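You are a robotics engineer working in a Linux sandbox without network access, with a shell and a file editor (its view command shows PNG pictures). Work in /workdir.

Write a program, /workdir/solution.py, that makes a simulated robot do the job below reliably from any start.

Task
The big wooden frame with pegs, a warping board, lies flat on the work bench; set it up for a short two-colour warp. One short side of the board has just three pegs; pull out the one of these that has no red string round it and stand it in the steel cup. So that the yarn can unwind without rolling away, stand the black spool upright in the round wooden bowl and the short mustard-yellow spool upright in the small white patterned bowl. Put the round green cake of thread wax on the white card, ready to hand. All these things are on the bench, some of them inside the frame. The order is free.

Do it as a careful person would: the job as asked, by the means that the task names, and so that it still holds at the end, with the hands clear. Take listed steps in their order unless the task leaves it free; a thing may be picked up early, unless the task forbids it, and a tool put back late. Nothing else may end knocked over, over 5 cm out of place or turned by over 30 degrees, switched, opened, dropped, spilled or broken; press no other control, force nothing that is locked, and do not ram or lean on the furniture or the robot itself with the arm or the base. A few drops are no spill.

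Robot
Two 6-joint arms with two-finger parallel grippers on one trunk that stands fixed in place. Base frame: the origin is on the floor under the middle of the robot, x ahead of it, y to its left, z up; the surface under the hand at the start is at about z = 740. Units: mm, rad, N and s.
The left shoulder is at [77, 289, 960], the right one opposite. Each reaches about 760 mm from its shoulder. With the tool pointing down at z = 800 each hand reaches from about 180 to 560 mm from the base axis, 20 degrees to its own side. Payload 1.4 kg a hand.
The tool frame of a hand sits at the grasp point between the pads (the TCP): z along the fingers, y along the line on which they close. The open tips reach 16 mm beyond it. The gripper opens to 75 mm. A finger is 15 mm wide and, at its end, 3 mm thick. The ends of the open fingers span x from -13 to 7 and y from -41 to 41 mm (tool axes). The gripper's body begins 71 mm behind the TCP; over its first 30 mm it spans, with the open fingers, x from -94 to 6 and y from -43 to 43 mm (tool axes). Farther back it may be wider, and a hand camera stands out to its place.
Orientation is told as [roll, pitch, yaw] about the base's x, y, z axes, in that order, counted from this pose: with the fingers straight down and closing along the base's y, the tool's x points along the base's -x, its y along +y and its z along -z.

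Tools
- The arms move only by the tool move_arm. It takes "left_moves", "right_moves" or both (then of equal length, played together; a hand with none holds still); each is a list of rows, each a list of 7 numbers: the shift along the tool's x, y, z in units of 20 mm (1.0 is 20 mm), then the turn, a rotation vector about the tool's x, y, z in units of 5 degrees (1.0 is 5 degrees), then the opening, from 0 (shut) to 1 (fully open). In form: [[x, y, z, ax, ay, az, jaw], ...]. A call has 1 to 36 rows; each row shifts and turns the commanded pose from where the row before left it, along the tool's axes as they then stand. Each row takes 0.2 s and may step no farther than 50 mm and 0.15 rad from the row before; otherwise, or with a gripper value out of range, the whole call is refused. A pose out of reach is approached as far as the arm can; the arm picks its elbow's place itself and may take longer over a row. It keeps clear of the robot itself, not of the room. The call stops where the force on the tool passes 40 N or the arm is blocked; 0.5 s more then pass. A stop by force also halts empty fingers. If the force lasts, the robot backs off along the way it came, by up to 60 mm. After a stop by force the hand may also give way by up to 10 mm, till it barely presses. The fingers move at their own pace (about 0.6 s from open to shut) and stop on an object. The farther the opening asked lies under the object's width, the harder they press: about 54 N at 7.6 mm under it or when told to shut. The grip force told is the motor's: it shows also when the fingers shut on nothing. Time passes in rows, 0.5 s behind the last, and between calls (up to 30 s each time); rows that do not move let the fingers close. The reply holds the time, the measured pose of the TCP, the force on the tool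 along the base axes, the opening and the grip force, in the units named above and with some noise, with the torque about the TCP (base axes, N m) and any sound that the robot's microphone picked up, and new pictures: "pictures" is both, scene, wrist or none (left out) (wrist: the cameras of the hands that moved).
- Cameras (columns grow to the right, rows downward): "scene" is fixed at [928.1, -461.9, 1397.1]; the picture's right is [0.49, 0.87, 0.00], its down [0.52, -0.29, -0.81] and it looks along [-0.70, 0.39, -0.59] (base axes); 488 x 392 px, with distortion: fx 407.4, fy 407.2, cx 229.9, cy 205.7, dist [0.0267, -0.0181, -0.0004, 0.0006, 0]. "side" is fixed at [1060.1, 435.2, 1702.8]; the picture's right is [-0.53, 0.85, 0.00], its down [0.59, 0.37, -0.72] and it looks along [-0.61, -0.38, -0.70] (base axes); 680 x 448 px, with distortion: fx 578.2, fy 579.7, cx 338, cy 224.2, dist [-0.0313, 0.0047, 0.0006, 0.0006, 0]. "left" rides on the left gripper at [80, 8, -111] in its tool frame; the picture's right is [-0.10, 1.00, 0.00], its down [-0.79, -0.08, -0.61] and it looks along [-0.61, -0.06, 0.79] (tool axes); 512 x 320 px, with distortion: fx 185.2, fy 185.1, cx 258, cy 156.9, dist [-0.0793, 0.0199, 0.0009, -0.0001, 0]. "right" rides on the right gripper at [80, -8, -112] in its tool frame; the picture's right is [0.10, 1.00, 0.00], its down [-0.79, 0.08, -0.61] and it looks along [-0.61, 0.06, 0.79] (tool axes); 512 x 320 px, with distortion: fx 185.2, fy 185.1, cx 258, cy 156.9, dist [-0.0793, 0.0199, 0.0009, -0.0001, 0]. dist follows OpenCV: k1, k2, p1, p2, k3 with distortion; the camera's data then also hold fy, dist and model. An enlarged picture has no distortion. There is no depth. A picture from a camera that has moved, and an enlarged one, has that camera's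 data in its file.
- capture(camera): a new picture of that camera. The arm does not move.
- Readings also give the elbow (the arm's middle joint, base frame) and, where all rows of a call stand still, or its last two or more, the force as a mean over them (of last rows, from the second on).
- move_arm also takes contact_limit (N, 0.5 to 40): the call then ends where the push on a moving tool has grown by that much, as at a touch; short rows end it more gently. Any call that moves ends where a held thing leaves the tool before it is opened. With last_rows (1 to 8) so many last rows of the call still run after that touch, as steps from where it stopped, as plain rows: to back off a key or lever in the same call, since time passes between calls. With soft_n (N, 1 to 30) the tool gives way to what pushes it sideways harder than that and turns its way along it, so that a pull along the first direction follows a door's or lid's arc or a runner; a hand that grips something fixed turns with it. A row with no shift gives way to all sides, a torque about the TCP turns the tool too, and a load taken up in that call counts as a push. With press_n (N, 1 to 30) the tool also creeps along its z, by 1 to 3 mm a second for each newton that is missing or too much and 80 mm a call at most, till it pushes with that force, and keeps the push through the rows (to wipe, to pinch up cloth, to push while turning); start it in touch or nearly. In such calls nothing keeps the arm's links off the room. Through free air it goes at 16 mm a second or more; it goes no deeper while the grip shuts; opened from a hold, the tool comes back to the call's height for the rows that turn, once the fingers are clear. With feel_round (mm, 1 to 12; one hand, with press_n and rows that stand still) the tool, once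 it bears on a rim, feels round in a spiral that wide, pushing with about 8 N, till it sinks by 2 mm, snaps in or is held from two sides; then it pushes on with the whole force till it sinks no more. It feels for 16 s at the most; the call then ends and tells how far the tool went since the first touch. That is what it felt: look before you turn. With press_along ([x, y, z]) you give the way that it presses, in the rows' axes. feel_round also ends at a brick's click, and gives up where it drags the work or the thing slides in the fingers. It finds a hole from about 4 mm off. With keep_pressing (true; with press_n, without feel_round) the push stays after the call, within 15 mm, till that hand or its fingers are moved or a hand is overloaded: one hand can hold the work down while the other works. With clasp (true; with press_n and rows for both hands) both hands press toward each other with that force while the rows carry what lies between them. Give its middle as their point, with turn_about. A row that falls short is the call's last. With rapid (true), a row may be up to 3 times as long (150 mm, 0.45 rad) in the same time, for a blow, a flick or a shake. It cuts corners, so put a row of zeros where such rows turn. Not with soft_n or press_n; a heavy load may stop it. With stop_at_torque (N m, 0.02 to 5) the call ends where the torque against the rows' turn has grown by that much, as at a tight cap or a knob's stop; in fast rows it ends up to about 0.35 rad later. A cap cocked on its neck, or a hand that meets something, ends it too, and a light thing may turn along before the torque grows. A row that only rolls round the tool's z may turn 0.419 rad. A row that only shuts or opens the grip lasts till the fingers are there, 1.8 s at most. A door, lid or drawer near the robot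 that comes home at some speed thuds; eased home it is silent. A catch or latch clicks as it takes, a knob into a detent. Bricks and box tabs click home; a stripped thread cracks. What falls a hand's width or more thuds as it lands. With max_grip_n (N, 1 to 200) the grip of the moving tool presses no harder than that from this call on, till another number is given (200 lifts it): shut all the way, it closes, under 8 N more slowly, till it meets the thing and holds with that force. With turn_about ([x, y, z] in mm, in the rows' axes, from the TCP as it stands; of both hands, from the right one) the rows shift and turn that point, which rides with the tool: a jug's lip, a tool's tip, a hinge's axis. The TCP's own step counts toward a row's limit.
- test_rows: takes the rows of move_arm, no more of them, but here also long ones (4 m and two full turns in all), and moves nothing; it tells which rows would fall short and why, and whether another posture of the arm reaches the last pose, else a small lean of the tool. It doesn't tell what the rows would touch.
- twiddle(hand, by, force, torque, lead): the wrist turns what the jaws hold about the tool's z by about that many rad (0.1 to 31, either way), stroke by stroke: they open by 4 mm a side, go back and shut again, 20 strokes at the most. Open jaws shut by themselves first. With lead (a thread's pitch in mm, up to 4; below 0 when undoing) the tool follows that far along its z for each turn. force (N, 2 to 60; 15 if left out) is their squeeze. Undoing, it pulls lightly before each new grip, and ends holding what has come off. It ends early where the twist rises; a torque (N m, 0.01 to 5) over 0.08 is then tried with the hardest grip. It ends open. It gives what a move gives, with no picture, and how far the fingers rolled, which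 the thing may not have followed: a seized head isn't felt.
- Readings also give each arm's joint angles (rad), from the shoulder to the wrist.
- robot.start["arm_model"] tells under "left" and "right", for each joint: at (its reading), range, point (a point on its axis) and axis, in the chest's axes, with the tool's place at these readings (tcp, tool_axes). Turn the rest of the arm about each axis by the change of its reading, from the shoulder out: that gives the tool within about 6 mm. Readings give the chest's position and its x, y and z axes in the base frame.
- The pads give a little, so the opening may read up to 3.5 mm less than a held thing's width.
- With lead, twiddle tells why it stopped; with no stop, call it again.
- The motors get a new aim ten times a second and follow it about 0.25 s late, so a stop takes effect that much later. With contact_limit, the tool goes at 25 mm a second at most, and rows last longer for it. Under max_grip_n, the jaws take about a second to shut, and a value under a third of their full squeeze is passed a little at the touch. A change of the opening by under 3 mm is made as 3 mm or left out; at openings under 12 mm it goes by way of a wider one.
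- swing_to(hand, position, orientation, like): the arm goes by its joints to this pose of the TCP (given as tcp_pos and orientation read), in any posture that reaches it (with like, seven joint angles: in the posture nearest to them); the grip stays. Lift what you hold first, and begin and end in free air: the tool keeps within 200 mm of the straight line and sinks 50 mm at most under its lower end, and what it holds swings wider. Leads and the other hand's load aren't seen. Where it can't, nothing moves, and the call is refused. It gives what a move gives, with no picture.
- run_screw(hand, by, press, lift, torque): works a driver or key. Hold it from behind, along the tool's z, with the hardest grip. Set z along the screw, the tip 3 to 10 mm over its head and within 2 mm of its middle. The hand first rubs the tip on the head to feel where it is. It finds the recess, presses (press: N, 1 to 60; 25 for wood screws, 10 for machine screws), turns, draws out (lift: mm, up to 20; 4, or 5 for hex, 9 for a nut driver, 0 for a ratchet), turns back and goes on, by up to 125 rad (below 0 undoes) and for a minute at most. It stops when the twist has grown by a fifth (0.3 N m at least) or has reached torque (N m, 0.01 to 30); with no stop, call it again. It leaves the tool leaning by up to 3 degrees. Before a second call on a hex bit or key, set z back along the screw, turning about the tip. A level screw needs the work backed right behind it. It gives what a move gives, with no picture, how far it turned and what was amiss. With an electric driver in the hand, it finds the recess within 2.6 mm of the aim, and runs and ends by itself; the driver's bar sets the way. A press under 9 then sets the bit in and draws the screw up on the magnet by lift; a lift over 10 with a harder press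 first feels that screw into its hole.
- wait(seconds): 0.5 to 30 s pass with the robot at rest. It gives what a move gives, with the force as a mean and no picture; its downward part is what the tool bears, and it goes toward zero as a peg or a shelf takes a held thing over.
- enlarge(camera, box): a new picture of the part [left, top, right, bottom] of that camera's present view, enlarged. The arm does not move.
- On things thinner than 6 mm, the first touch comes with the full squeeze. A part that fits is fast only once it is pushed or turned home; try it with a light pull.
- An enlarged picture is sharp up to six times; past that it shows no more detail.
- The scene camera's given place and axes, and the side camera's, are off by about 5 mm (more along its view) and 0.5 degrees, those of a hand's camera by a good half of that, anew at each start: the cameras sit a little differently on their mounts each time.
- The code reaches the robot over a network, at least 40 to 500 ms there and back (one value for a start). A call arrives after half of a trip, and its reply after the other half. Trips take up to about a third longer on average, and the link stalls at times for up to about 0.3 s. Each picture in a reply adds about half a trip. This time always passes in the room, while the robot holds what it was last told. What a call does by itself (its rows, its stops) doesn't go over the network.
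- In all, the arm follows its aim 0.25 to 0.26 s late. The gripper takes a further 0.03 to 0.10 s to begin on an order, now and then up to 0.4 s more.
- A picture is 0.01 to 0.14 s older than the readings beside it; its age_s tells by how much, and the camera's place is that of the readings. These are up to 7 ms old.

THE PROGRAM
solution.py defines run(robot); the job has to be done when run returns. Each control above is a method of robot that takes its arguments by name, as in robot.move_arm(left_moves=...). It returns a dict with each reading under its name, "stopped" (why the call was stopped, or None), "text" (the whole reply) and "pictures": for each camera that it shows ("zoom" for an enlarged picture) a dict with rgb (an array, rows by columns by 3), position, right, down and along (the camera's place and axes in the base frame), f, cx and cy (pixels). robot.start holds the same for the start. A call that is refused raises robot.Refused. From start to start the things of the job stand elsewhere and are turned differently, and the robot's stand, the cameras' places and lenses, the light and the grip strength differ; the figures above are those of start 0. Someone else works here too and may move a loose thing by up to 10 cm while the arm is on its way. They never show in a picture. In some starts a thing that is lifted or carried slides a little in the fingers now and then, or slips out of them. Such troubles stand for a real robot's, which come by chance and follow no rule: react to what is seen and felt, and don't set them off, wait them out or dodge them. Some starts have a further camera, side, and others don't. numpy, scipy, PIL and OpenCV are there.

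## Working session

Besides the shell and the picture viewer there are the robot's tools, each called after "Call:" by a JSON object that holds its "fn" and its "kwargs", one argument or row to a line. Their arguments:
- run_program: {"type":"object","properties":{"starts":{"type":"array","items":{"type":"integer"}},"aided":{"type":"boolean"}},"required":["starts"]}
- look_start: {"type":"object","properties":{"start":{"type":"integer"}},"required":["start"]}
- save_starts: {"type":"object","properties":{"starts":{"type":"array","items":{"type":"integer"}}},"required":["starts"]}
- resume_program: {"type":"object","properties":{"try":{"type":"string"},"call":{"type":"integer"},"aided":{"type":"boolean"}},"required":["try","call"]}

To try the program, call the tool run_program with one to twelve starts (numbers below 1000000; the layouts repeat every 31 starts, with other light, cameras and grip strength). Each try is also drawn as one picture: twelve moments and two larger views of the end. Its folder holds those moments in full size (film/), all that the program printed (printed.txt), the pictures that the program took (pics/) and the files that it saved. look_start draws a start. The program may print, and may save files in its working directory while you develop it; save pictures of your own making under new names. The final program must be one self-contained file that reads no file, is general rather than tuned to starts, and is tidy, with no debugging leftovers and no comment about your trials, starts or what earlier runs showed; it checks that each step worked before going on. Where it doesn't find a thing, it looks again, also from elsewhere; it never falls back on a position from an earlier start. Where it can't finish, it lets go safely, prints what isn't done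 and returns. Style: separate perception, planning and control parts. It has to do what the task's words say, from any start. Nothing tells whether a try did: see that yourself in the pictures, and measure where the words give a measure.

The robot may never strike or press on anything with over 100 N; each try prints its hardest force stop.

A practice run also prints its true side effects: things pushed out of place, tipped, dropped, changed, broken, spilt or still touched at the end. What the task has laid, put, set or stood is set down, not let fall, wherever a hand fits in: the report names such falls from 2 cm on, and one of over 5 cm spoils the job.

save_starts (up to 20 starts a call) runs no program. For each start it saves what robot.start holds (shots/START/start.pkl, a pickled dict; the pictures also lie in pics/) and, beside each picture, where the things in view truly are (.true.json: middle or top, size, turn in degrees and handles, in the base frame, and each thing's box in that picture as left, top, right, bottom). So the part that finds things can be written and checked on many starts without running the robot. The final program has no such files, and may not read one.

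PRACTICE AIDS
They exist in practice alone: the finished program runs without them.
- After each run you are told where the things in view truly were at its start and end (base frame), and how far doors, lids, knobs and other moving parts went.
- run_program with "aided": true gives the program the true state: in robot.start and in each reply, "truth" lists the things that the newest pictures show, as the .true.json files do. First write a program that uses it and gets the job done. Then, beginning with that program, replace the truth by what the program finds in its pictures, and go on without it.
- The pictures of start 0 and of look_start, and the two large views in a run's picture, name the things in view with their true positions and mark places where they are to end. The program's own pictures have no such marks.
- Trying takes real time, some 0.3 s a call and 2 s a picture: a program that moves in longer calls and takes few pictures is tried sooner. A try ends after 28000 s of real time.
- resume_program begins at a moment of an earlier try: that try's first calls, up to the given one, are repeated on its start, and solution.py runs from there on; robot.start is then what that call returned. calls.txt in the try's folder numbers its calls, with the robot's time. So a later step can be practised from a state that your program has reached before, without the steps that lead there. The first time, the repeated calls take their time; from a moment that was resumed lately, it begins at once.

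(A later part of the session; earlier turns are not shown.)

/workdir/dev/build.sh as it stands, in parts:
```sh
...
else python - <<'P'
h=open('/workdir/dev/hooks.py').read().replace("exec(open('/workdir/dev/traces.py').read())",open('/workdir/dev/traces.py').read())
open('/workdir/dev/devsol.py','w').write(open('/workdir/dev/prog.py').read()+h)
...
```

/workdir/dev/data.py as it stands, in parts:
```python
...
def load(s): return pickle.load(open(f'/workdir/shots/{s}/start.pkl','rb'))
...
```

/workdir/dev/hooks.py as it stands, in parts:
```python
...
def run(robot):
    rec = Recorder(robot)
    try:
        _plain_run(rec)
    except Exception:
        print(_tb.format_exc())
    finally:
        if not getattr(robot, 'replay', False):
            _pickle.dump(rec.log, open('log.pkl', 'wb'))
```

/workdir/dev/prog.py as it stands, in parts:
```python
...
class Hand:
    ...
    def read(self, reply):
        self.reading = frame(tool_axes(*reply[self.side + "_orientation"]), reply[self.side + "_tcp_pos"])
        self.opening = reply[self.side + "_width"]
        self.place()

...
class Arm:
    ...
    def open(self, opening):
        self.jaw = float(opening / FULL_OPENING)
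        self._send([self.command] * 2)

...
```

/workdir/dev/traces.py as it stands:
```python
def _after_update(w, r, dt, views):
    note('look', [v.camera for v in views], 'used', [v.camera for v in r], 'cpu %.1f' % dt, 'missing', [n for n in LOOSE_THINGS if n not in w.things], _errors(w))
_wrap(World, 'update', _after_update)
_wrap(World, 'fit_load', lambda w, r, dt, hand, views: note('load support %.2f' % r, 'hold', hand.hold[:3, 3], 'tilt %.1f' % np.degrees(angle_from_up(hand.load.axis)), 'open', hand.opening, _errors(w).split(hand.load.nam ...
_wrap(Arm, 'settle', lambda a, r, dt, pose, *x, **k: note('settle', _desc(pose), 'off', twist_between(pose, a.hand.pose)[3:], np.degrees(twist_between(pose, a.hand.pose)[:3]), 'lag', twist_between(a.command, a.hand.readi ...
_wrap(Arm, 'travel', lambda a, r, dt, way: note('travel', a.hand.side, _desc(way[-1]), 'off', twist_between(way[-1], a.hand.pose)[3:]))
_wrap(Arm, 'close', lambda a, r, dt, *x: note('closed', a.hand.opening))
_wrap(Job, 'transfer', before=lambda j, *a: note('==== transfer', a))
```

Call:
{"fn": "run_program", "kwargs": {
  "starts": [0],
  "aided": true
}}

```text
start 0: the program ran to its end; ended at 178 s after 158 calls; force stops 0; side effects: warping board was pushed out of place; guide string was pushed out of place; warping board is still touched; yarn spool is still touched; picture: runs/005_start0/film.png
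truly, at the start (base frame, mm): idle peg middle [380.0, -144.0, 863.0], turned -90.0 degrees; steel cup top [360.0, 100.0, 744.0], turned -90.0 degrees; yarn spool middle [370.0, 260.0, 797.0], turned -90.0 degrees; wooden bowl top [500.0, 190.0, 747.0], turned -90.0 degrees; yarn spool middle [252.0, -371.0, 779.0], turned 102.0 degrees; patterned bowl top [389.0, -298.0, 744.0], turned 145.0 degrees; wax cake middle [420.0, 0.0, 748.0], turned -90.0 degrees; warp card middle [510.0, 70.0, 740.0], turned -86.0 degrees; steel cup middle [360.0, 100.0, 798.0], turned -90.0 degrees; wooden bowl middle [500.0, 190.0, 770.0], turned -90.0 degrees; patterned bowl middle [389.0, -298.0, 768.0], turned 145.0 degrees; warping board middle [515.0, 295.0, 776.0], turned -90.0 degrees; old warp slip middle [515.0, -75.0, 740.0], its own corners [[483.0, -9.0, 740.0], [472.0, -135.0, 740.0], [547.0, -142.0, 740.0], [558.0, -15.0, 740.0]], 100% lying open; zero key middle [562.0, -501.0, 775.0], slid to -0.0 (shut 0.0, open 4.0); end counter middle [550.0, -520.0, 757.0], turned -90.0 degrees; count key middle [562.0, -535.0, 775.0], slid to -0.0 (shut 0.0, open 4.0)
truly, at the end (base frame, mm): idle peg middle [356.0, 101.0, 832.0], turned -75.0 degrees; steel cup top [360.0, 100.0, 744.0], turned -90.0 degrees; yarn spool middle [500.0, 189.0, 803.0], turned -96.0 degrees; wooden bowl top [500.0, 190.0, 747.0], turned -90.0 degrees; yarn spool middle [252.0, -371.0, 818.0], turned 101.0 degrees; patterned bowl top [389.0, -298.0, 744.0], turned 145.0 degrees; wax cake middle [512.0, 68.0, 749.0], turned -121.0 degrees; warp card middle [511.0, 71.0, 740.0], turned -86.0 degrees; patterned bowl middle [389.0, -298.0, 768.0], turned 145.0 degrees; warping board middle [494.0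, 433.0, 820.0], turned -98.0 degrees; start ring middle [478.0, 437.0, 743.0], turned -90.0 degrees; zero key middle [562.0, -501.0, 775.0], slid to -0.0 (shut 0.0, open 4.0); end counter middle [550.0, -520.0, 757.0], turned -90.0 degrees; woven sample middle [577.0, -302.0, 741.0], its own corners [[471.0, -194.0, 742.0], [476.0, -411.0, 741.0], [676.0, -407.0, 741.0], [671.0, -190.0, 741.0]], 100% lying open; count key middle [562.0, -535.0, 775.0], slid to -0.0 (shut 0.0, open 4.0); steel cup middle [360.0, 100.0, 798.0], turned -90.0 degrees
truly, parts that move: zero key slides from 0 (shut) to 4 (open) mm: -0 at the start, -0 to -0 on the way, -0 at the end; count key slides from 0 (shut) to 4 (open) mm: -0 at the start, -0 to -0 on the way, -0 at the end
 white [-2.2  0.9  0. ] cup [-2.1  0.6 -0.5] black [-1.9  0.3  0.5] musta [-1.8  0.9 -0.5] wax [-3.  -0.5 -1. ] woode [-1.2 -0.4 -0.5] card [  25.4 -295.8    0.1] peg [ 0.6 -2.6  0. ]
[150 168s] settle [ 245.5 -387.7  831.3] h75 t20 off [ 0.7 -2.6  0.9] [ 0.  -0.2  0.2] lag [ 0.7 -3.6  1.9]
[151 168s] look ['right'] used [] cpu 0.5 missing [] white [-2.2  0.9  0. ] cup [-2.1  0.6 -0.5] black [-1.9  0.3  0.5] musta [-1.8  0.9 -0.5] wax [-3.  -0.5 -1. ] woode [-1.2 -0.4 -0.5] card [  25.4 -295.8    0.1] peg [ 0.6 -2.6  0. ]
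[153 171s] settle [ 249.2 -373.9  791.8] h75 t20 off [-0.3  1.  -0.7] [ 0.1 -0.1 -0. ] lag [ 0.9 -0.8  0.7]
[154 171s] look ['right'] used [] cpu 0.4 missing [] white [-2.2  0.9  0. ] cup [-2.1  0.6 -0.5] black [-1.9  0.3  0.5] musta [-1.8  0.9 -0.5] wax [-3.  -0.5 -1. ] card [  25.4 -295.8    0.1] peg [ 0.6 -2.6  0. ]
[155 174s] closed 48.5
[157 178s] settle [ 249.3 -372.5  830.6] h74 t20 off [ 0.2 -0.1  0.3] [ 0.1  0.3 -0.1] lag [-2.8  2.  -3. ]
[158 178s] look ['right'] used [] cpu 0.4 missing [] white [-2.2  0.9  0. ] cup [-2.1  0.6 -0.5] black [-1.9  0.3  0.5] musta [-1.8  1.2  0.3] wax [-3.  -0.5 -1. ] card [  25.4 -295.8    0.1] peg [ 0.6 -2.6  0. ]
Traceback (most recent call last):
  File "solution.py", line 1395, in run
    _plain_run(rec)
    ~~~~~~~~~~^^^^^
  File "solution.py", line 1312, in run
    Job(robot).run()
    ~~~~~~~~~~~~~~^^
  File "solution.py", line 1302, in run
    self.transfer(name, goal)
    ~~~~~~~~~~~~~^^^^^^^^^^^^
  File "solution.py", line 1373, in new
    r = old(self, *a, **k)
  File "solution.py", line 1291, in transfer
    self.pick(arm, name, hold)
    ~~~~~~~~~^^^^^^^^^^^^^^^^^
  File "solution.py", line 1251, in pick
    self.watch_load(arm, self.look(hand.side))
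    ~~~~~~~~~~~~~~~^^^^^^^^^^^^^^^^^^^^^^^^^^^
  File "solution.py", line 1262, in watch_load
    self.world.fit_load(hand, [view for view in views if view.hand] + [view for view in close_ups if view])
    ~~~~~~~~~~~~~~~~~~~^^^^^^^^^^^^^^^^^^^^^^^^^^^^^^^^^^^^^^^^^^^^^^^^^^^^^^^^^^^^^^^^^^^^^^^^^^^^^^^^^^^^
  File "solution.py", line 1373, in new
    r = old(self, *a, **k)
  File "solution.py", line 857, in fit_load
    refine(views, [load], {load: about_pads}, reaches)
    ~~~~~~^^^^^^^^^^^^^^^^^^^^^^^^^^^^^^^^^^^^^^^^^^^^
  File "solution.py", line 547, in refine
    rows, offsets, quality, noise = map(np.concatenate, (rows, offsets, quality, noise))
    ^^^^^^^^^^^^^^^^^^^^^^^^^^^^^
ValueError: need at least one array to concatenate
```

```bash
cd /workdir; cut -c1-260 runs/005_start0/printed.txt
```

```text
[0 0s] look ['scene', 'side'] used ['scene', 'side'] cpu 1.7 missing [] white [-1.9  1.1  0. ] cup [-2.6 -0.1 -0.5] black [-1.3 -0.2 -0.5] musta [-1.6  0.9 -0.5] wax [-1.7 -0.   0. ] woode [-1.4 -0.7 -0.5] card [-2.3  0.1  0.1]
[0 0s] look ['scene', 'right', 'left', 'side'] used ['scene', 'right', 'left', 'side'] cpu 1.3 missing [] white [-1.9  0.9  0. ] cup [-2.2 -0.  -0.5] black [-1.2 -0.4 -0.5] musta [-1.7  1.1 -0.5] wax [-1.3 -0.1  0. ] woode [-1.4 -0.5 -0.5] card [-2.   0.   0.1
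[0 0s] look ['scene', 'right', 'left', 'side'] used ['scene', 'right', 'left', 'side'] cpu 2.9 missing [] white [-2.   0.9  0. ] cup [-2.1  0.4 -0.5] black [-1.3 -0.1 -0.5] musta [-1.7  1.1 -0.5] wax [-1.3  0.1  0. ] woode [-1.4 -0.4 -0.5] card [-2.   0.2  0.1
[1 12s] travel right [ 468.5 -195.   924.1] h51 t29 off [-4.4 -2.6 -0.2]
[4 12s] look ['right', 'scene', 'side'] used ['right', 'scene', 'side'] cpu 0.4 missing [] white [-2.2  1.2  0. ] cup [-2.5  0.4 -0.5] black [-1.4  0.1 -0.5] musta [-1.2  0.8 -0.5] wax [-1.7  0.4  0. ] woode [-1.4 -0.4 -0.5] card [-2.1  0.5  0.1]
pegs sure True
red [0.1 1.1 nan]
[13 12s] ==== transfer ('wax', 'card')
[14 19s] travel right [ 250. -410.  985.] h0 t0 off [ 0.1  1.4 -2.8]
[16 22s] travel left [394.6   6.8 885. ] h-14 t15 off [-0.5  1.2  4.1]
[19 22s] look ['left', 'scene', 'side'] used ['left', 'scene', 'side'] cpu 0.4 missing [] white [-1.7  0.7  0. ] cup [-2.1  0.3 -0.5] black [-1.4  0.1 -0.5] musta [-1.6  1.  -0.5] wax [-1.5  0.2  0. ] woode [-1.5 -0.5 -0.5] card [-2.   0.2  0.1] peg [-1.4  0.1
[21 27s] settle [406.1   3.5 801.9] h-15 t15 off [-0.5 -0.4 -2.4] [ 0.3  0.  -0.3] lag [ 0.5 -2.7  4.3]
[22 27s] look ['left'] used ['left'] cpu 0.1 missing [] white [-1.3  0.1  0. ] cup [-1.3  0.2 -0.5] black [-1.4  0.1 -0.5] musta [-1.6  1.  -0.5] wax [-1.2 -0.3  0. ] woode [-1.5 -0.5 -0.5] card [-1.   0.3  0.1] peg [-1.4  0.1 -0.5]
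[24 30s] settle [416.9   0.2 761.4] h-15 t15 off [0.6 0.1 0.6] [ 0.1 -0.  -0.2] lag [-1.6 -0.3  5.7]
[25 30s] look ['left'] used ['left'] cpu 0.1 missing [] white [-1.3  0.1  0. ] cup [-1.3  0.2 -0.5] black [-1.4  0.1 -0.5] musta [-1.6  1.  -0.5] wax [-1.2 -0.4  0. ] woode [-1.7 -0.1 -0.5] card [-1.2  0.1  0.1] peg [-1.4  0.1 -0.5]
[26 34s] closed 37.4
[28 38s] settle [418.9   1.2 801.4] h-15 t15 off [ 1.4 -1.7  1.2] [-0.1 -0.1  0. ] lag [-2.8  2.4 -9. ]
[29 38s] look ['left'] used ['left'] cpu 0.1 missing [] white [-1.2 -0.1  0. ] cup [-0.9  0.  -0.5] black [-1.4  0.1 -0.5] musta [-1.6  1.  -0.5] wax [-0.6 -3.1 -0.3] woode [-1.6 -0.1 -0.5] card [-0.3  0.9  0.1] peg [-1.4  0.1 -0.5]
[29 38s] load support 1.00 hold [ 5.3  2.3 21.3] tilt 0.4 open 37.4  [-0.3 -0.8 -0.8] woode [-1.6 
[30 41s] travel left [472.8 105.1 870. ] h-45 t14 off [-3.1  0.4 -8.6]
[33 41s] look ['left', 'scene', 'side'] used ['left', 'scene', 'side'] cpu 0.4 missing [] white [-1.8  0.8  0. ] cup [-1.9 -0.4 -0.5] black [-1.   0.4 -0.5] musta [-1.5  1.  -0.5] wax [-0.7 -1.  -1. ] woode [-1.3 -0.6 -0.5] card [-1.9  0.1  0.1] peg [-1.4  0.1
[35 41s] load support 0.96 hold [ 6.1  2.1 19.8] tilt 2.2 open 37.4  [-1.5 -0.3  0.2] woode [-1.3 
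[37 46s] settle [507.   68.3 796. ] h-45 t15 off [0.6 0.5 0.2] [-0.3 -0.1 -0.1] lag [-0.9  2.8  4. ]
[40 46s] look ['left', 'scene', 'side'] used ['left', 'scene', 'side'] cpu 0.3 missing [] cup [-2.3  0.8 -0.5] black [-1.   0.3 -0.5] musta [-1.7  1.1 -0.5] wax [-2.1 -0.8 -0.2] woode [-1.9 -0.8 -0.5] card [-2.  -0.2  0.1] peg [-1.4  0.1 -0.5]
[42 46s] load support 0.93 hold [ 6.4  2.6 19.6] tilt 0.5 open 37.4  [-2.  -0.2 -0.1] woode [-1.9 
[44 50s] settle [506.6  67.4 774.9] h-45 t16 off [ 0.4 -0.  -1.5] [0.3 0.1 0.2] lag [1.4 0.7 4.7]
[45 50s] look ['left'] used ['left'] cpu 0.1 missing [] cup [-2.3  0.8 -0.5] black [-1.   0.3 -0.5] musta [-1.7  1.1 -0.5] wax [-1.7  0.6  0.6] woode [-1.7 -0.9 -0.5] card [-1.7 -0.3  0.1] peg [-1.4  0.1 -0.5]
[45 50s] load support 0.64 hold [ 6.4  2.6 19.5] tilt 0.3 open 37.4  [-1.7  0.6  0.6] woode [-1.7 
touch True [ 1.6 -1.8  1.4]
[55 59s] look ['left', 'scene', 'side'] used ['left', 'scene', 'side'] cpu 0.4 missing [] cup [-2.3  0.4 -0.5] black [-1.5  0.2 -0.5] musta [-1.5  0.9 -0.5] wax [-2.5 -0.6 -1. ] woode [-1.8 -0.5 -0.5] card [-2.3 -0.2  0.1] peg [-1.4  0.1 -0.5]
[55 59s] ==== transfer ('peg', 'cup')
[57 65s] travel left [ 348.6 -103.3  990.8] h-52 t31 off [-1.4  2.6 -8.5]
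[60 65s] look ['left', 'scene', 'side'] used ['left', 'scene', 'side'] cpu 0.4 missing [] white [-1.8  0.8  0. ] cup [-2.7  0.4 -0.5] black [-1.5  0.1 -0.5] musta [-1.5  1.1 -0.5] wax [-2.5 -0.6 -1. ] woode [-1.6 -0.9 -0.5] card [-2.7  0.1  0.1] peg [-1.4  0.1
[63 70s] settle [ 362.7 -122.2  952.5] h-52 t31 off [ 0.5 -0.8 -1.3] [-0.2 -0.   0. ] lag [0.4 0.4 8.8]
[64 70s] look ['left'] used ['left'] cpu 0.1 missing [] white [-1.2 -0.6  0. ] cup [-2.7  0.4 -0.5] black [-1.5  0.1 -0.5] musta [-1.3  1.  -0.5] wax [-2.5 -0.6 -1. ] woode [-1.6 -0.9 -0.5] card [-2.7  0.1  0.1] peg [-1.4  0.1 -0.5]
[68 75s] settle [ 375.8 -139.7  916.6] h-52 t31 off [-0.2 -0.4 -3.6] [ 0.1  0.4 -0.2] lag [ 0.6  0.3 -4. ]
[69 75s] look ['left'] used ['left'] cpu 0.1 missing [] white [-0.5 -1.2  0. ] cup [-2.7  0.4 -0.5] black [-1.5  0.1 -0.5] musta [-1.4  0.4 -0.5] wax [-2.5 -0.6 -1. ] woode [-1.6 -0.9 -0.5] card [-2.7  0.1  0.1] peg [-1.4  0.1 -0.5]
[73 79s] settle [ 375.8 -139.7  916.6] h-52 t31 off [ 0.5 -0.1  2.7] [-0.3 -0.2 -0. ] lag [-2.1  1.1 -6.3]
[74 80s] closed 14.0
[75 83s] settle [ 376.1 -139.2  973.9] h-52 t31 off [-17.1   6.9 -54.2] [ 5.7  5.7 -1.4] lag [-18.5   6.2 -61.9]
[76 83s] look ['left'] used ['left'] cpu 0.4 missing [] white [ 1.7 -3.4  0. ] cup [-2.7  0.4 -0.5] black [-1.5  0.1 -0.5] musta [-0.6  4.4 -0.5] wax [-2.5 -0.6 -1. ] woode [-1.6 -0.9 -0.5] card [-2.7  0.1  0.1] peg [-5.5 10.   5.2] tilt 5/3
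[76 83s] load support 0.50 hold [ 66.9   2.5 131.9] tilt 3.2 open 14.0  [-2.7  9.4  2.2] tilt 3/3
[77 89s] travel left [ 314.1  131.6 1018.8] h-37 t28 off [-1.4 -0.3 -1.3]
[80 89s] look ['left', 'scene', 'side'] used ['left', 'scene', 'side'] cpu 0.8 missing [] white [-1.8  0.9  0. ] cup [-2.5  0.3 -0.5] black [-1.7  0.  -0.5] musta [-1.8  1.1 -0.5] wax [-2.5 -0.6 -1. ] woode [-1.8 -0.5 -0.5] card [-2.7  0.2  0.1] peg [-11.1   6
[82 89s] load support 0.47 hold [ 59.9   2.3 140.6] tilt 2.0 open 14.0  [-5.7  2.3 -8.8] tilt 1/11
[83 92s] settle [ 350.3  102.8 1023.7] h-37 t25 off [-0.1  2.1  0.7] [-0.5 -0.7  0.1] lag [-1.4  2.  -0.7]
[86 92s] look ['left', 'scene', 'side'] used ['left', 'scene', 'side'] cpu 0.8 missing [] white [-1.9  0.9  0. ] cup [-2.3  0.2 -0.5] black [-1.7  0.1 -0.5] musta [-1.9  1.1 -0.5] wax [-2.5 -0.6 -1. ] woode [-1.8 -0.6 -0.5] card [-2.6  0.1  0.1] peg [-5.6  2.2
[88 92s] load support 0.90 hold [ 39.8   1.7 140.1] tilt 10.3 open 14.0  [-2.8  0.3 -0.1] tilt 10/10
[90 99s] settle [354.8  98.5 903.6] h-37 t16 off [ 0.2 -0.2 -0.7] [ 0.1 -0.1 -0.2] lag [0.1 1.5 2.4]
[91 99s] look ['left'] used ['left'] cpu 0.6 missing [] white [-1.6  0.7  0. ] cup [-2.6 -0.1 -0.5] black [-1.7  0.1 -0.5] musta [-2.   1.2 -0.5] wax [-2.5 -0.6 -1. ] woode [-1.1 -0.1 -0.5] card [-1.5  0.4  0.1] peg [-2.9  0.2  0.2]
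[91 99s] load support 0.44 hold [ 36.3   2.2 145.5] tilt 3.1 open 14.0  [-2.3 -0.2 -4.1] tilt 3/0
touch True [-0.4 -1.5  3. ]
[100 108s] look ['left', 'scene', 'side'] used ['left', 'scene', 'side'] cpu 0.9 missing [] white [-1.9  0.9  0. ] cup [-2.3  0.2 -0.5] black [-1.7  0.1 -0.5] musta [-2.   0.9 -0.5] wax [-2.5 -0.6 -1. ] woode [-1.6 -0.4 -0.5] card [-2.5  0.3  0.1] peg [ 0.6 -2
[100 108s] ==== transfer ('black spool', 'wooden bowl')
[102 114s] travel left [328.3 265.4 897.4] h-7 t24 off [-0.4  0.2 -0. ]
[105 114s] look ['left', 'scene', 'side'] used ['left', 'scene', 'side'] cpu 0.9 missing [] white [-2.   0.9  0. ] cup [-1.9  0.3 -0.5] black [-1.9  0.3 -0.5] musta [-1.7  1.1 -0.5] wax [-2.5 -0.6 -1. ] woode [-1.6 -0.8 -0.5] card [-2.6  0.   0.1] peg [ 0.6 -2
[106 117s] settle [346.9 263.1 856.6] h-7 t25 off [1.3 0.5 0.4] [-0.1 -0.6 -0.1] lag [1.  0.8 0.5]
[107 117s] look ['left'] used ['left'] cpu 0.6 missing [] white [-2.   0.9  0. ] cup [-0.9  0.9 -0.5] black [-1.3  0.8 -0.5] musta [-1.7  1.1 -0.5] wax [-2.5 -0.6 -1. ] woode [-1.3 -0.7 -0.5] card [-1.5  0.1  0.1] peg [ 0.6 -2.6  0. ]
[111 123s] settle [365.1 261.3 818.5] h-7 t25 off [-0.7 -0.6 -0.6] [-0.2  0.2  0.1] lag [-15.2   5.2  -5.1]
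[112 123s] look ['left'] used ['left'] cpu 0.5 missing [] white [-2.   0.9  0. ] cup [-0.9 -0.3 -0.5] black [-2.3  0.6 -0.5] musta [-1.7  1.1 -0.5] wax [-2.5 -0.6 -1. ] woode [-1.1 -0.6 -0.5] card [-3.6 -0.9  0.1] peg [ 0.6 -2.6  0. ]
[116 127s] settle [364.2 261.1 818.5] h-7 t25 off [ 3.6 -0.4  2. ] [ 0.  -1.1  0.2] lag [-1.5  7.9 -0.3]
[117 129s] closed 46.8
[119 133s] settle [367.9 259.6 860.7] h-7 t26 off [-0.4 -2.5  0. ] [-0.8  0.3  0.1] lag [-5.5 -0.7 -8.5]
[120 133s] look ['left'] used ['left'] cpu 0.5 missing [] white [-2.   0.9  0. ] cup [-0.1 -0.4 -0.5] black [-2.7 -0.1  1.5] tilt 0/4 musta [-1.7  1.1 -0.5] wax [-2.5 -0.6 -1. ] woode [-0.7 -0.1 -0.5] card [-1.7 -1.2  0.1] peg [ 0.6 -2.6  0. ]
[120 133s] load support 0.91 hold [33.   0.9 73.4] tilt 1.6 open 46.8  [-1.   1.1  1.6] tilt 1/4 mus
[121 136s] travel left [449.5 201.4 895.5] h-14 t24 off [-5.9  1.5 -2.6]
[124 136s] look ['left', 'scene', 'side'] used ['scene', 'side'] cpu 0.7 missing [] white [-2.1  1.   0. ] cup [-2.1  1.  -0.5] black [-2.3 -0.9  0.9] tilt 0/4 musta [-1.5  1.2 -0.5] wax [-2.5 -0.6 -1. ] woode [-1.3 -0.5 -0.5] card [-2.7  0.2  0.1] peg [ 0.6 -
[126 136s] load support 0.97 hold [35.   0.  74.9] tilt 2.6 open 46.8  [-1.9 -1.5 -1.3] tilt 2/4 mus
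[127 140s] settle [496.  188.9 897.6] h-14 t26 off [ 2.4 -0.4  1.1] [-0.3 -0.4 -0.2] lag [-3.5  1.3 -1.7]
[130 140s] look ['left', 'scene', 'side'] used ['scene', 'side'] cpu 0.7 missing [] cup [-3.1  2.  -0.5] black [-1.7 -2.  -0.4] tilt 0/3 musta [-1.9  0.9 -0.5] wax [-2.5 -0.6 -1. ] woode [-1.5 -0.7 -0.5] card [-2.7  0.1  0.1] peg [ 0.6 -2.6  0. ]
[132 140s] load support 0.97 hold [35.6 -0.  75.5] tilt 0.6 open 46.8  [-1.5 -1.7 -1.1] tilt 0/3 mus
[134 145s] settle [495.3 188.3 844.4] h-14 t27 off [-0.2 -0.3 -1.4] [ 0.1  0.  -0.2] lag [-0.2 -0.1  1.5]
[135 145s] look ['left'] used ['left'] cpu 0.6 missing [] cup [-3.1  2.  -0.5] black [-4.5  2.1 -0.1] tilt 5/2 musta [-1.9  0.9 -0.5] wax [-2.5 -0.6 -1. ] woode [-2.  -0.2 -0.5] card [  0.7 -31.    0.1] peg [ 0.6 -2.6  0. ]
[135 145s] load support 0.92 hold [37.3  0.9 70.9] tilt 5.0 open 46.8  [-7.2  3.9  2.9] tilt 4/2 mus
touch True [-1.6  1.4  9.5]
[143 153s] look ['left', 'scene', 'side'] used ['scene', 'side'] cpu 1.2 missing [] cup [-3.5  2.7 -0.5] black [-1.8  0.1  0.5] musta [-1.6  1.  -0.5] wax [-2.7 -0.5 -1. ] woode [-1.5 -0.6 -0.5] card [  25.7 -295.8    0.1] peg [ 0.6 -2.6  0. ]
[143 153s] ==== transfer ('mustard spool', 'white bowl')
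[144 158s] travel left [250. 400. 985.] h0 t0 off [ 1.  -0.7 -4.4]
[146 164s] travel right [ 241.7 -402.4  885. ] h75 t19 off [ 0.  -1.   1.2]
[149 164s] look ['right', 'scene', 'side'] used ['scene', 'side'] cpu 1.0 missing [] white [-2.2  0.9  0. ] cup [-2.1  0.6 -0.5] black [-1.9  0.3  0.5] musta [-1.8  0.9 -0.5] wax [-3.  -0.5 -1. ] woode [-1.2 -0.4 -0.5] card [  25.4 -295.8    0.1] peg [ 0.6 -2.
[150 168s] settle [ 245.5 -387.7  831.3] h75 t20 off [ 0.7 -2.6  0.9] [ 0.  -0.2  0.2] lag [ 0.7 -3.6  1.9]
[151 168s] look ['right'] used [] cpu 0.5 missing [] white [-2.2  0.9  0. ] cup [-2.1  0.6 -0.5] black [-1.9  0.3  0.5] musta [-1.8  0.9 -0.5] wax [-3.  -0.5 -1. ] woode [-1.2 -0.4 -0.5] card [  25.4 -295.8    0.1] peg [ 0.6 -2.6  0. ]
[153 171s] settle [ 249.2 -373.9  791.8] h75 t20 off [-0.3  1.  -0.7] [ 0.1 -0.1 -0. ] lag [ 0.9 -0.8  0.7]
[154 171s] look ['right'] used [] cpu 0.4 missing [] white [-2.2  0.9  0. ] cup [-2.1  0.6 -0.5] black [-1.9  0.3  0.5] musta [-1.8  0.9 -0.5] wax [-3.  -0.5 -1. ] card [  25.4 -295.8    0.1] peg [ 0.6 -2.6  0. ]
[155 174s] closed 48.5
[157 178s] settle [ 249.3 -372.5  830.6] h74 t20 off [ 0.2 -0.1  0.3] [ 0.1  0.3 -0.1] lag [-2.8  2.  -3. ]
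[158 178s] look ['right'] used [] cpu 0.4 missing [] white [-2.2  0.9  0. ] cup [-2.1  0.6 -0.5] black [-1.9  0.3  0.5] musta [-1.8  1.2  0.3] wax [-3.  -0.5 -1. ] card [  25.4 -295.8    0.1] peg [ 0.6 -2.6  0. ]
Traceback (most recent call last):
  File "solution.py", line 1395, in run
    _plain_run(rec)
    ~~~~~~~~~~^^^^^
  File "solution.py", line 1312, in run
    Job(robot).run()
    ~~~~~~~~~~~~~~^^
  File "solution.py", line 1302, in run
    self.transfer(name, goal)
    ~~~~~~~~~~~~~^^^^^^^^^^^^
  File "solution.py", line 1373, in new
    r = old(self, *a, **k)
  File "solution.py", line 1291, in transfer
    self.pick(arm, name, hold)
    ~~~~~~~~~^^^^^^^^^^^^^^^^^
  File "solution.py", line 1251, in pick
    self.watch_load(arm, self.look(hand.side))
    ~~~~~~~~~~~~~~~^^^^^^^^^^^^^^^^^^^^^^^^^^^
  File "solution.py", line 1262, in watch_load
    self.world.fit_load(hand, [view for view in views if view.hand] + [view for view in close_ups if view])
    ~~~~~~~~~~~~~~~~~~~^^^^^^^^^^^^^^^^^^^^^^^^^^^^^^^^^^^^^^^^^^^^^^^^^^^^^^^^^^^^^^^^^^^^^^^^^^^^^^^^^^^^
  File "solution.py", line 1373, in new
    r = old(self, *a, **k)
  File "solution.py", line 857, in fit_load
    refine(views, [load], {load: about_pads}, reaches)
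    ~~~~~~^^^^^^^^^^^^^^^^^^^^^^^^^^^^^^^^^^^^^^^^^^^^
  File "solution.py", line 547, in refine
    rows, offsets, quality, noise = map(np.concatenate, (rows, offsets, quality, noise))
    ^^^^^^^^^^^^^^^^^^^^^^^^^^^^^
ValueError: need at least one array to concatenate
```

View /workdir/runs/005_start0/film.png

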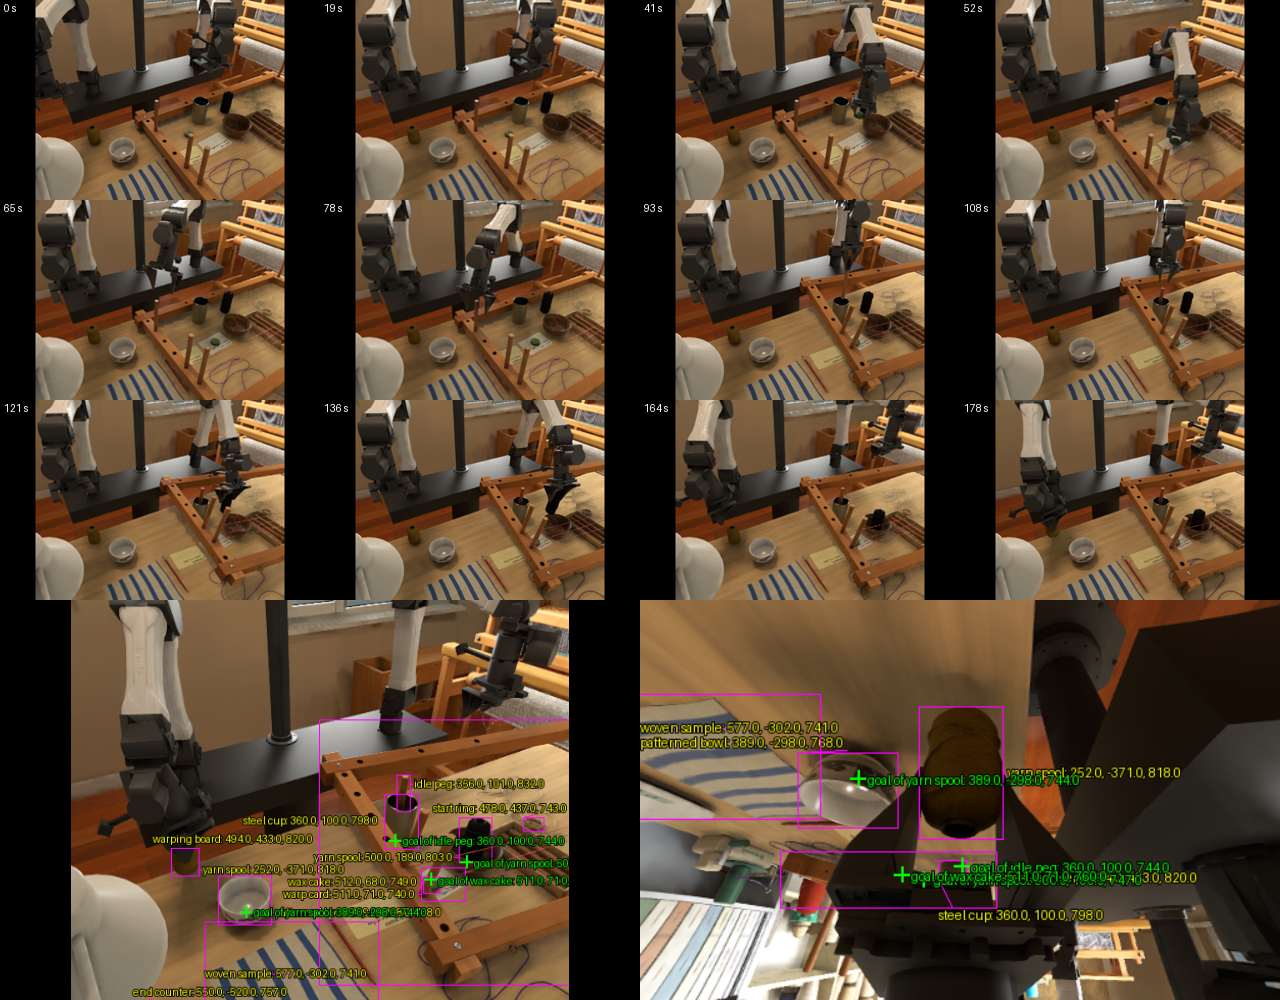

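```bash
cd /workdir; cat > dev/lg.py <<'E'
import pickle,sys,glob,numpy as np
np.set_printoptions(precision=1,suppress=True,linewidth=220)
def getlog(n): return pickle.load(open(glob.glob(f'/workdir/runs/{int(n):03d}_*/log.pkl')[0],'rb'))
if __name__=='__main__':
    L=getlog(sys.argv[1]); a,b=int(sys.argv[2]),int(sys.argv[3]); names=sys.argv[4:] 
    for i in range(a,min(b+1,len(L))):
        n,kw,r=L[i]
        if n in('move_arm','wait','twiddle'):
            for h in ('left','right'):
              if h+'_moves' in kw or n!='move_arm':
                rows=np.array(kw.get(h+'_moves',[[0]*7]))
                print(i,r['time_s'],h[0],len(rows),'d',rows[:,:3].sum(0)*20,'pos',r[h+'_tcp_pos'],np.degrees(r[h+'_orientation']),'F',r[h+'_force'],'M',r[h+'_moment'],'w',r[h+'_width'],r[h+'_finger_force'],r['stopped'] or '',{k:v for k,v in r.items() if 'sound' in k or 'hear' in k} or '',{k:v for k,v in kw.items() if 'moves' not in k and k!='pictures'} or '')
        else: print(i,n,kw,len(r.keys()))
        for t in r.get('truth',[]) or []:
            if any(x in t['name'] for x in names) and 'centre' in t: print('        ',t['name'],t['centre'],t.get('yaw'),t.get('tilt'))
E
python dev/lg.py 5 63 82 peg board
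```

```text
Traceback (most recent call last):
  File "/workdir/dev/lg.py", line 5, in <module>
    L=getlog(sys.argv[1]); a,b=int(sys.argv[2]),int(sys.argv[3]); names=sys.argv[4:]
  File "/workdir/dev/lg.py", line 3, in getlog
    def getlog(n): return pickle.load(open(glob.glob(f'/workdir/runs/{int(n):03d}_*/log.pkl')[0],'rb'))
                                           ~~~~~~~~~~~~~~~~~~~~~~~~~~~~~~~~~~~~~~~~~~~~~~~~~~^^^
IndexError: list index out of range
```

```bash
cd /workdir; ls -la runs/005_start0 | head; ls runs/005_start0/pics | wc -l; ls runs/005_start0/pics | sed -n 1,12p; ls -la runs/004_start24; sed -n 60,82p runs/005_start0/calls.txt
```

```text
total 1552
drwxr-xr-x 4 agent agent    4096 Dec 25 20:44 .
drwxr-xr-x 5 agent agent    4096 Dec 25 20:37 ..
-rw-r--r-- 1 agent agent    3041 Jan  1  1970 calls.txt
drwxr-xr-x 2 agent agent    4096 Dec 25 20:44 film
-rw-r--r-- 1 agent agent 1480241 Jan  1  1970 film.png
drwxr-xr-x 2 agent agent    4096 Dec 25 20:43 pics
-rw-r--r-- 1 agent agent   13580 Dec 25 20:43 printed.txt
-rw-r--r-- 1 agent agent   66227 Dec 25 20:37 solution.py
164
000_left.json
000_left.png
000_right.json
000_right.png
000_scene.json
000_scene.png
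000_side.json
000_side.png
003_right.json
003_right.png
004_scene.json
004_scene.png
total 34408
drwxr-xr-x 4 agent agent     4096 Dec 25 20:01 .
drwxr-xr-x 5 agent agent     4096 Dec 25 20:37 ..
-rw-r--r-- 1 agent agent      675 Jan  1  1970 calls.txt
drwxr-xr-x 2 agent agent     4096 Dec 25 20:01 film
-rw-r--r-- 1 agent agent  1310814 Jan  1  1970 film.png
-rw-r--r-- 1 agent agent 33888976 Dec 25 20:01 log.pkl
drwxr-xr-x 2 agent agent     4096 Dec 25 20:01 pics
-rw-r--r-- 1 agent agent     2257 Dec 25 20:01 printed.txt
-rw-r--r-- 1 agent agent     3043 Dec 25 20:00 solution.py
60 65.8 s capture
61 68.1 s move_arm
62 69.1 s move_arm
63 70.0 s move_arm
64 70.1 s capture
65 72.2 s move_arm
66 73.0 s move_arm
67 73.9 s move_arm
68 74.9 s move_arm
69 75.1 s capture
70 76.2 s move_arm
71 77.0 s move_arm
72 77.9 s move_arm
73 78.7 s move_arm
74 80.4 s move_arm
75 83.4 s move_arm
76 83.6 s capture
77 88.7 s move_arm
78 88.9 s capture
79 89.1 s capture
80 89.3 s capture
81 90.3 s enlarge
82 90.5 s enlarge
```

```bash
cd /workdir; python - <<'E'
import re
h=open('dev/hooks.py').read()
h=h.replace("_pickle.dump(rec.log, open('log.pkl', 'wb'))","""strip = lambda r: dict(r, pictures={c: {k: v for k, v in p.items() if k != 'rgb'} for c, p in r.get('pictures', {}).items()})
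            _pickle.dump([(n, k, strip(r)) for n, k, r in rec.log], open('log.pkl', 'wb'))""")
open('dev/hooks.py','w').write(h)
E
ls runs/005_start0/pics | grep png | tr '\n' ' '; cat runs/005_start0/pics/077_left.json
cat > solution.py <<'E'
import numpy as np
from scipy.spatial.transform import Rotation as Rot
np.set_printoptions(precision=1,suppress=True,linewidth=220)
DOWN=np.diag([-1.,1,-1])
def show(r,h='left'):
    print(r['time_s'],r[h+'_tcp_pos'],np.degrees(r[h+'_orientation']),'F',r[h+'_force'],'M',r[h+'_moment'],r[h+'_width'],r[h+'_finger_force'],r['stopped'],[k for k in r if 'sound' in k])
    for t in r.get('truth',[]):
        if t['name'] in('idle peg','warping board'): print('     ',t['name'],t.get('centre'),t.get('tilt'),t.get('foot_top_z'))
def run(robot):
    r=robot.start; show(r)
    R=Rot.from_euler('xyz',r['left_orientation']).as_matrix()@DOWN
    show(robot.wait(seconds=0.5))
    for i in range(12):
        d=R.T@np.array([0,0,6.])/20
        r=robot.move_arm(left_moves=[[*map(float,d/2),0,0,0,0]]*2+[[0]*7]*2,pictures='scene' if i%3==2 else 'none'); show(r)
    print(r['text'])
    for i in range(2):
        r=robot.move_arm(left_moves=[[*map(float,-d),0,0,0,0]]*6+[[0]*7]*2,pictures='scene'); show(r)
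E
```

```text
000_left.png 000_right.png 000_scene.png 000_side.png 003_right.png 004_scene.png 005_side.png 006_zoom.png 007_zoom.png 008_zoom.png 009_zoom.png 010_zoom.png 011_zoom.png 012_zoom.png 013_zoom.png 014_zoom.png 019_left.png 020_scene.png 021_side.png 024_left.png 028_left.png 033_left.png 035_left.png 036_scene.png 037_side.png 038_zoom.png 039_zoom.png 043_left.png 044_scene.png 045_side.png 046_zoom.png 047_zoom.png 050_left.png 060_left.png 061_scene.png 062_side.png 066_left.png 067_scene.png 068_side.png 072_left.png 078_left.png 087_left.png 090_left.png 091_scene.png 092_side.png 093_zoom.png 094_zoom.png 096_left.png 097_scene.png 098_side.png 099_zoom.png 100_zoom.png 104_left.png 112_left.png 113_scene.png 114_side.png 118_left.png 119_scene.png 120_side.png 122_left.png 128_left.png 137_left.png 140_left.png 141_scene.png 142_side.png 143_zoom.png 144_zoom.png 146_left.png 147_scene.png 148_side.png 149_zoom.png 150_zoom.png 153_left.png 160_left.png 161_scene.png 162_side.png 167_right.png 168_scene.png 169_side.png 171_right.png 174_right.png 179_right.png cat: runs/005_start0/pics/077_left.json: No such file or directory
```

Call:
{"fn": "resume_program", "kwargs": {
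  "try": "005_start0",
  "call": 74,
  "aided": true
}}

```text
start 0: the program ran to its end; ended at 104 s after 15 calls; force stops 0; side effects: warping board was pushed out of place; peg is still touched; picture: runs/006_start0/film.png
truly, at the start (base frame, mm): idle peg middle [380.0, -144.0, 863.0], turned -90.0 degrees; steel cup top [360.0, 100.0, 744.0], turned -90.0 degrees; yarn spool middle [370.0, 260.0, 797.0], turned -90.0 degrees; wooden bowl top [500.0, 190.0, 747.0], turned -90.0 degrees; yarn spool middle [252.0, -371.0, 779.0], turned 102.0 degrees; patterned bowl top [389.0, -298.0, 744.0], turned 145.0 degrees; wax cake middle [420.0, 0.0, 748.0], turned -90.0 degrees; warp card middle [510.0, 70.0, 740.0], turned -86.0 degrees; steel cup middle [360.0, 100.0, 798.0], turned -90.0 degrees; wooden bowl middle [500.0, 190.0, 770.0], turned -90.0 degrees; patterned bowl middle [389.0, -298.0, 768.0], turned 145.0 degrees; warping board middle [515.0, 295.0, 776.0], turned -90.0 degrees; old warp slip middle [515.0, -75.0, 740.0], its own corners [[483.0, -9.0, 740.0], [472.0, -135.0, 740.0], [547.0, -142.0, 740.0], [558.0, -15.0, 740.0]], 100% lying open; zero key middle [562.0, -501.0, 775.0], slid to -0.0 (shut 0.0, open 4.0); end counter middle [550.0, -520.0, 757.0], turned -90.0 degrees; count key middle [562.0, -535.0, 775.0], slid to -0.0 (shut 0.0, open 4.0)
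truly, at the end (base frame, mm): idle peg middle [358.0, -134.0, 848.0], turned -90.0 degrees; steel cup top [360.0, 100.0, 744.0], turned -90.0 degrees; yarn spool middle [370.0, 260.0, 797.0], turned -90.0 degrees; wooden bowl top [500.0, 190.0, 747.0], turned -90.0 degrees; yarn spool middle [252.0, -371.0, 779.0], turned 102.0 degrees; patterned bowl top [389.0, -298.0, 744.0], turned 145.0 degrees; wax cake middle [512.0, 68.0, 749.0], turned -121.0 degrees; warp card middle [511.0, 71.0, 740.0], turned -86.0 degrees; end peg middle [564.0, -142.0, 840.0], turned -92.0 degrees; patterned bowl middle [389.0, -298.0, 768.0], turned 145.0 degrees; old warp slip middle [515.0, -75.0, 740.0], its own corners [[483.0, -9.0, 740.0], [472.0, -135.0, 740.0], [547.0, -142.0, 740.0], [558.0, -15.0, 740.0]], 100% lying open; pencil middle [550.0, -167.0, 744.0], turned -2.0 degrees; steel cup middle [360.0, 100.0, 798.0], turned -90.0 degrees; turning peg middle [633.0, -144.0, 846.0], turned -92.0 degrees; tool drawer middle [386.0, -218.0, 626.0], slid to 0.0 (shut 0.0, open 300.0); woven sample middle [577.0, -302.0, 741.0], its own corners [[471.0, -194.0, 742.0], [476.0, -411.0, 741.0], [676.0, -407.0, 741.0], [671.0, -190.0, 741.0]], 100% lying open
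truly, parts that move: zero key slides from 0 (shut) to 4 (open) mm: -0 at the start, -0 to -0 on the way, -0 at the end; count key slides from 0 (shut) to 4 (open) mm: -0 at the start, -0 to -0 on the way, -0 at the end; tool drawer slides from 0 (shut) to 300 (open) mm: 0 at the start, 0 to 0 on the way, 0 at the end

88.9 [375.4, -159.7, 937.0] [  2.4 -34.8 -54.5] F [-3.1, 4.2, -12.2] M [-0.41, -0.34, 0.06] 14.0 54.1 None []
      idle peg [381.0, -145.0, 868.0] 1 [780.0, 957.0]
90.4 [359.7, -153.6, 918.1] [  1.4 -29.6 -55.2] F [-1.8, 0.0, -14.3] M [-0.52, -0.47, -0.03] 14.0 53.9 None []
      idle peg [361.0, -138.0, 850.0] 3 [762.0, 938.0]
91.9 [358.1, -152.0, 918.1] [  1.3 -29.  -55.2] F [-5.9, 6.1, -16.3] M [-0.52, -0.47, -0.02] 14.0 53.7 None []
      idle peg [360.0, -137.0, 850.0] 2 [762.0, 938.0]
93.3 [358.4, -152.0, 922.1] [  1.3 -28.7 -55.2] F [-6.2, 5.6, -18.2] M [-0.54, -0.45, 0.0] 14.0 54.1 None []
      idle peg [360.0, -137.0, 854.0] 3 [766.0, 942.0]
94.8 [358.6, -152.1, 927.5] [  1.3 -28.3 -55.2] F [-5.3, 6.8, -17.5] M [-0.54, -0.41, -0.01] 14.0 54.4 None []
      idle peg [360.0, -137.0, 859.0] 3 [771.0, 948.0]
96.2 [358.7, -152.2, 933.9] [  1.4 -28.1 -55.2] F [-6.0, 6.8, -17.0] M [-0.52, -0.43, -0.01] 14.0 54.0 None []
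      idle peg [360.0, -136.0, 866.0] 3 [777.0, 954.0]
97.7 [359.1, -152.0, 938.8] [  1.4 -27.8 -55.2] F [-6.4, 5.8, -17.1] M [-0.55, -0.42, -0.05] 14.0 54.3 None []
      idle peg [360.0, -136.0, 871.0] 3 [782.0, 959.0]
99.1 [359.1, -151.8, 944.3] [  1.4 -27.5 -55.2] F [-6.0, 7.0, -17.7] M [-0.57, -0.37, -0.01] 14.0 54.1 None []
      idle peg [360.0, -136.0, 876.0] 3 [788.0, 965.0]
time_s: 99.1
left_tcp_pos: [359.1, -151.8, 944.3]
left_orientation: [0.024, -0.48, -0.963]
left_force: [-6.0, 7.0, -17.7]
left_mean force: [-7.64, 9.29, -18.65]
left_moment: [-0.57, -0.37, -0.01]
left_width: 14.0
left_finger_force: 54.1
left_joint angles: [0.997, 0.874, 0.0, 0.744, 1.044, 1.611, 0.03]
left_elbow: [181.0, 112.9, 1129.1]
right_tcp_pos: [257.4, -406.3, 985.9]
right_orientation: [0.012, 0.052, -0.059]
right_force: [1.1, 0.4, -0.7]
right_mean force: [0.41, -0.16, -0.63]
right_moment: [0.02, -0.03, -0.03]
right_width: 75.0
right_finger_force: 0.1
right_joint angles: [-0.419, 0.021, 0.0, 1.792, 1.382, 1.578, -0.36]
right_elbow: [83.1, -310.2, 1223.9]
left joints allow a turn about the tool's z of: [2.094, -2.094]
chest position: [0.2, -0.3, 959.9]
chest axes: [[1.0, 0.0, -0.0002], [0.0, 1.0, 0.0001], [0.0002, -0.0001, 1.0]]
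101.4 [358.0, -151.2, 919.3] [  1.4 -28.6 -55.2] F [8.6, -16.5, -5.4] M [-0.07, -0.05, -0.02] 14.0 54.2 None []
      idle peg [360.0, -136.0, 851.0] 2 [763.0, 939.0]
103.8 [355.6, -146.9, 915.0] [  1.3 -30.6 -55.1] F [2.0, -6.1, 2.0] M [0.32, 0.22, 0.0] 14.0 54.0 None []
      idle peg [358.0, -134.0, 848.0] 2 [760.0, 937.0]
```

```bash
cd /workdir; cat runs/006_start0/printed.txt | head -20; ls runs/006_start0 runs/006_start0/film
```

```text
80.4 [374.0, -158.0, 931.6] [  2.4 -36.4 -54.4] F [2.3, -2.8, 0.1] M [-0.05, -0.03, 0.01] 14.0 54.2 None []
      idle peg [381.0, -144.0, 864.0] 2 [775.0, 952.0]
81.5 [374.0, -158.0, 931.3] [  2.4 -36.4 -54.5] F [-1.2, 0.4, -0.2] M [-0.08, -0.03, 0.02] 14.0 53.9 None []
      idle peg [381.0, -144.0, 864.0] 2 [775.0, 952.0]
83.0 [374.1, -157.8, 935.9] [  2.4 -36.4 -54.5] F [-2.1, 1.9, -3.4] M [-0.15, -0.1, 0.03] 14.0 54.2 None []
      idle peg [381.0, -144.0, 868.0] 2 [780.0, 956.0]
84.4 [374.4, -158.3, 936.1] [  2.4 -36.1 -54.5] F [-3.6, 5.7, -6.3] M [-0.25, -0.19, -0.03] 14.0 54.4 None []
      idle peg [381.0, -144.0, 868.0] 1 [780.0, 956.0]
86.0 [374.9, -158.9, 936.3] [  2.4 -35.7 -54.5] F [-3.0, 4.7, -7.7] M [-0.31, -0.27, 0.05] 14.0 54.1 None []
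      idle peg [381.0, -145.0, 868.0] 1 [780.0, 956.0]
87.5 [375.3, -159.6, 936.7] [  2.4 -35.3 -54.5] F [-3.4, 5.1, -9.9] M [-0.39, -0.29, 0.02] 14.0 54.3 None []
      idle peg [382.0, -145.0, 868.0] 1 [780.0, 957.0]
88.9 [375.4, -159.7, 937.0] [  2.4 -34.8 -54.5] F [-3.1, 4.2, -12.2] M [-0.41, -0.34, 0.06] 14.0 54.1 None []
      idle peg [381.0, -145.0, 868.0] 1 [780.0, 957.0]
90.4 [359.7, -153.6, 918.1] [  1.4 -29.6 -55.2] F [-1.8, 0.0, -14.3] M [-0.52, -0.47, -0.03] 14.0 53.9 None []
      idle peg [361.0, -138.0, 850.0] 3 [762.0, 938.0]
91.9 [358.1, -152.0, 918.1] [  1.3 -29.  -55.2] F [-5.9, 6.1, -16.3] M [-0.52, -0.47, -0.02] 14.0 53.7 None []
      idle peg [360.0, -137.0, 850.0] 2 [762.0, 938.0]
93.3 [358.4, -152.0, 922.1] [  1.3 -28.7 -55.2] F [-6.2, 5.6, -18.2] M [-0.54, -0.45, 0.0] 14.0 54.1 None []
      idle peg [360.0, -137.0, 854.0] 3 [766.0, 942.0]
runs/006_start0:
calls.txt
film
film.png
pics
printed.txt
solution.py

runs/006_start0/film:
00_0s.png
01_19s.png
02_26s.png
03_41s.png
04_51s.png
05_65s.png
06_72s.png
07_83s.png
08_90s.png
09_99s.png
10_101s.png
11_104s.png
```

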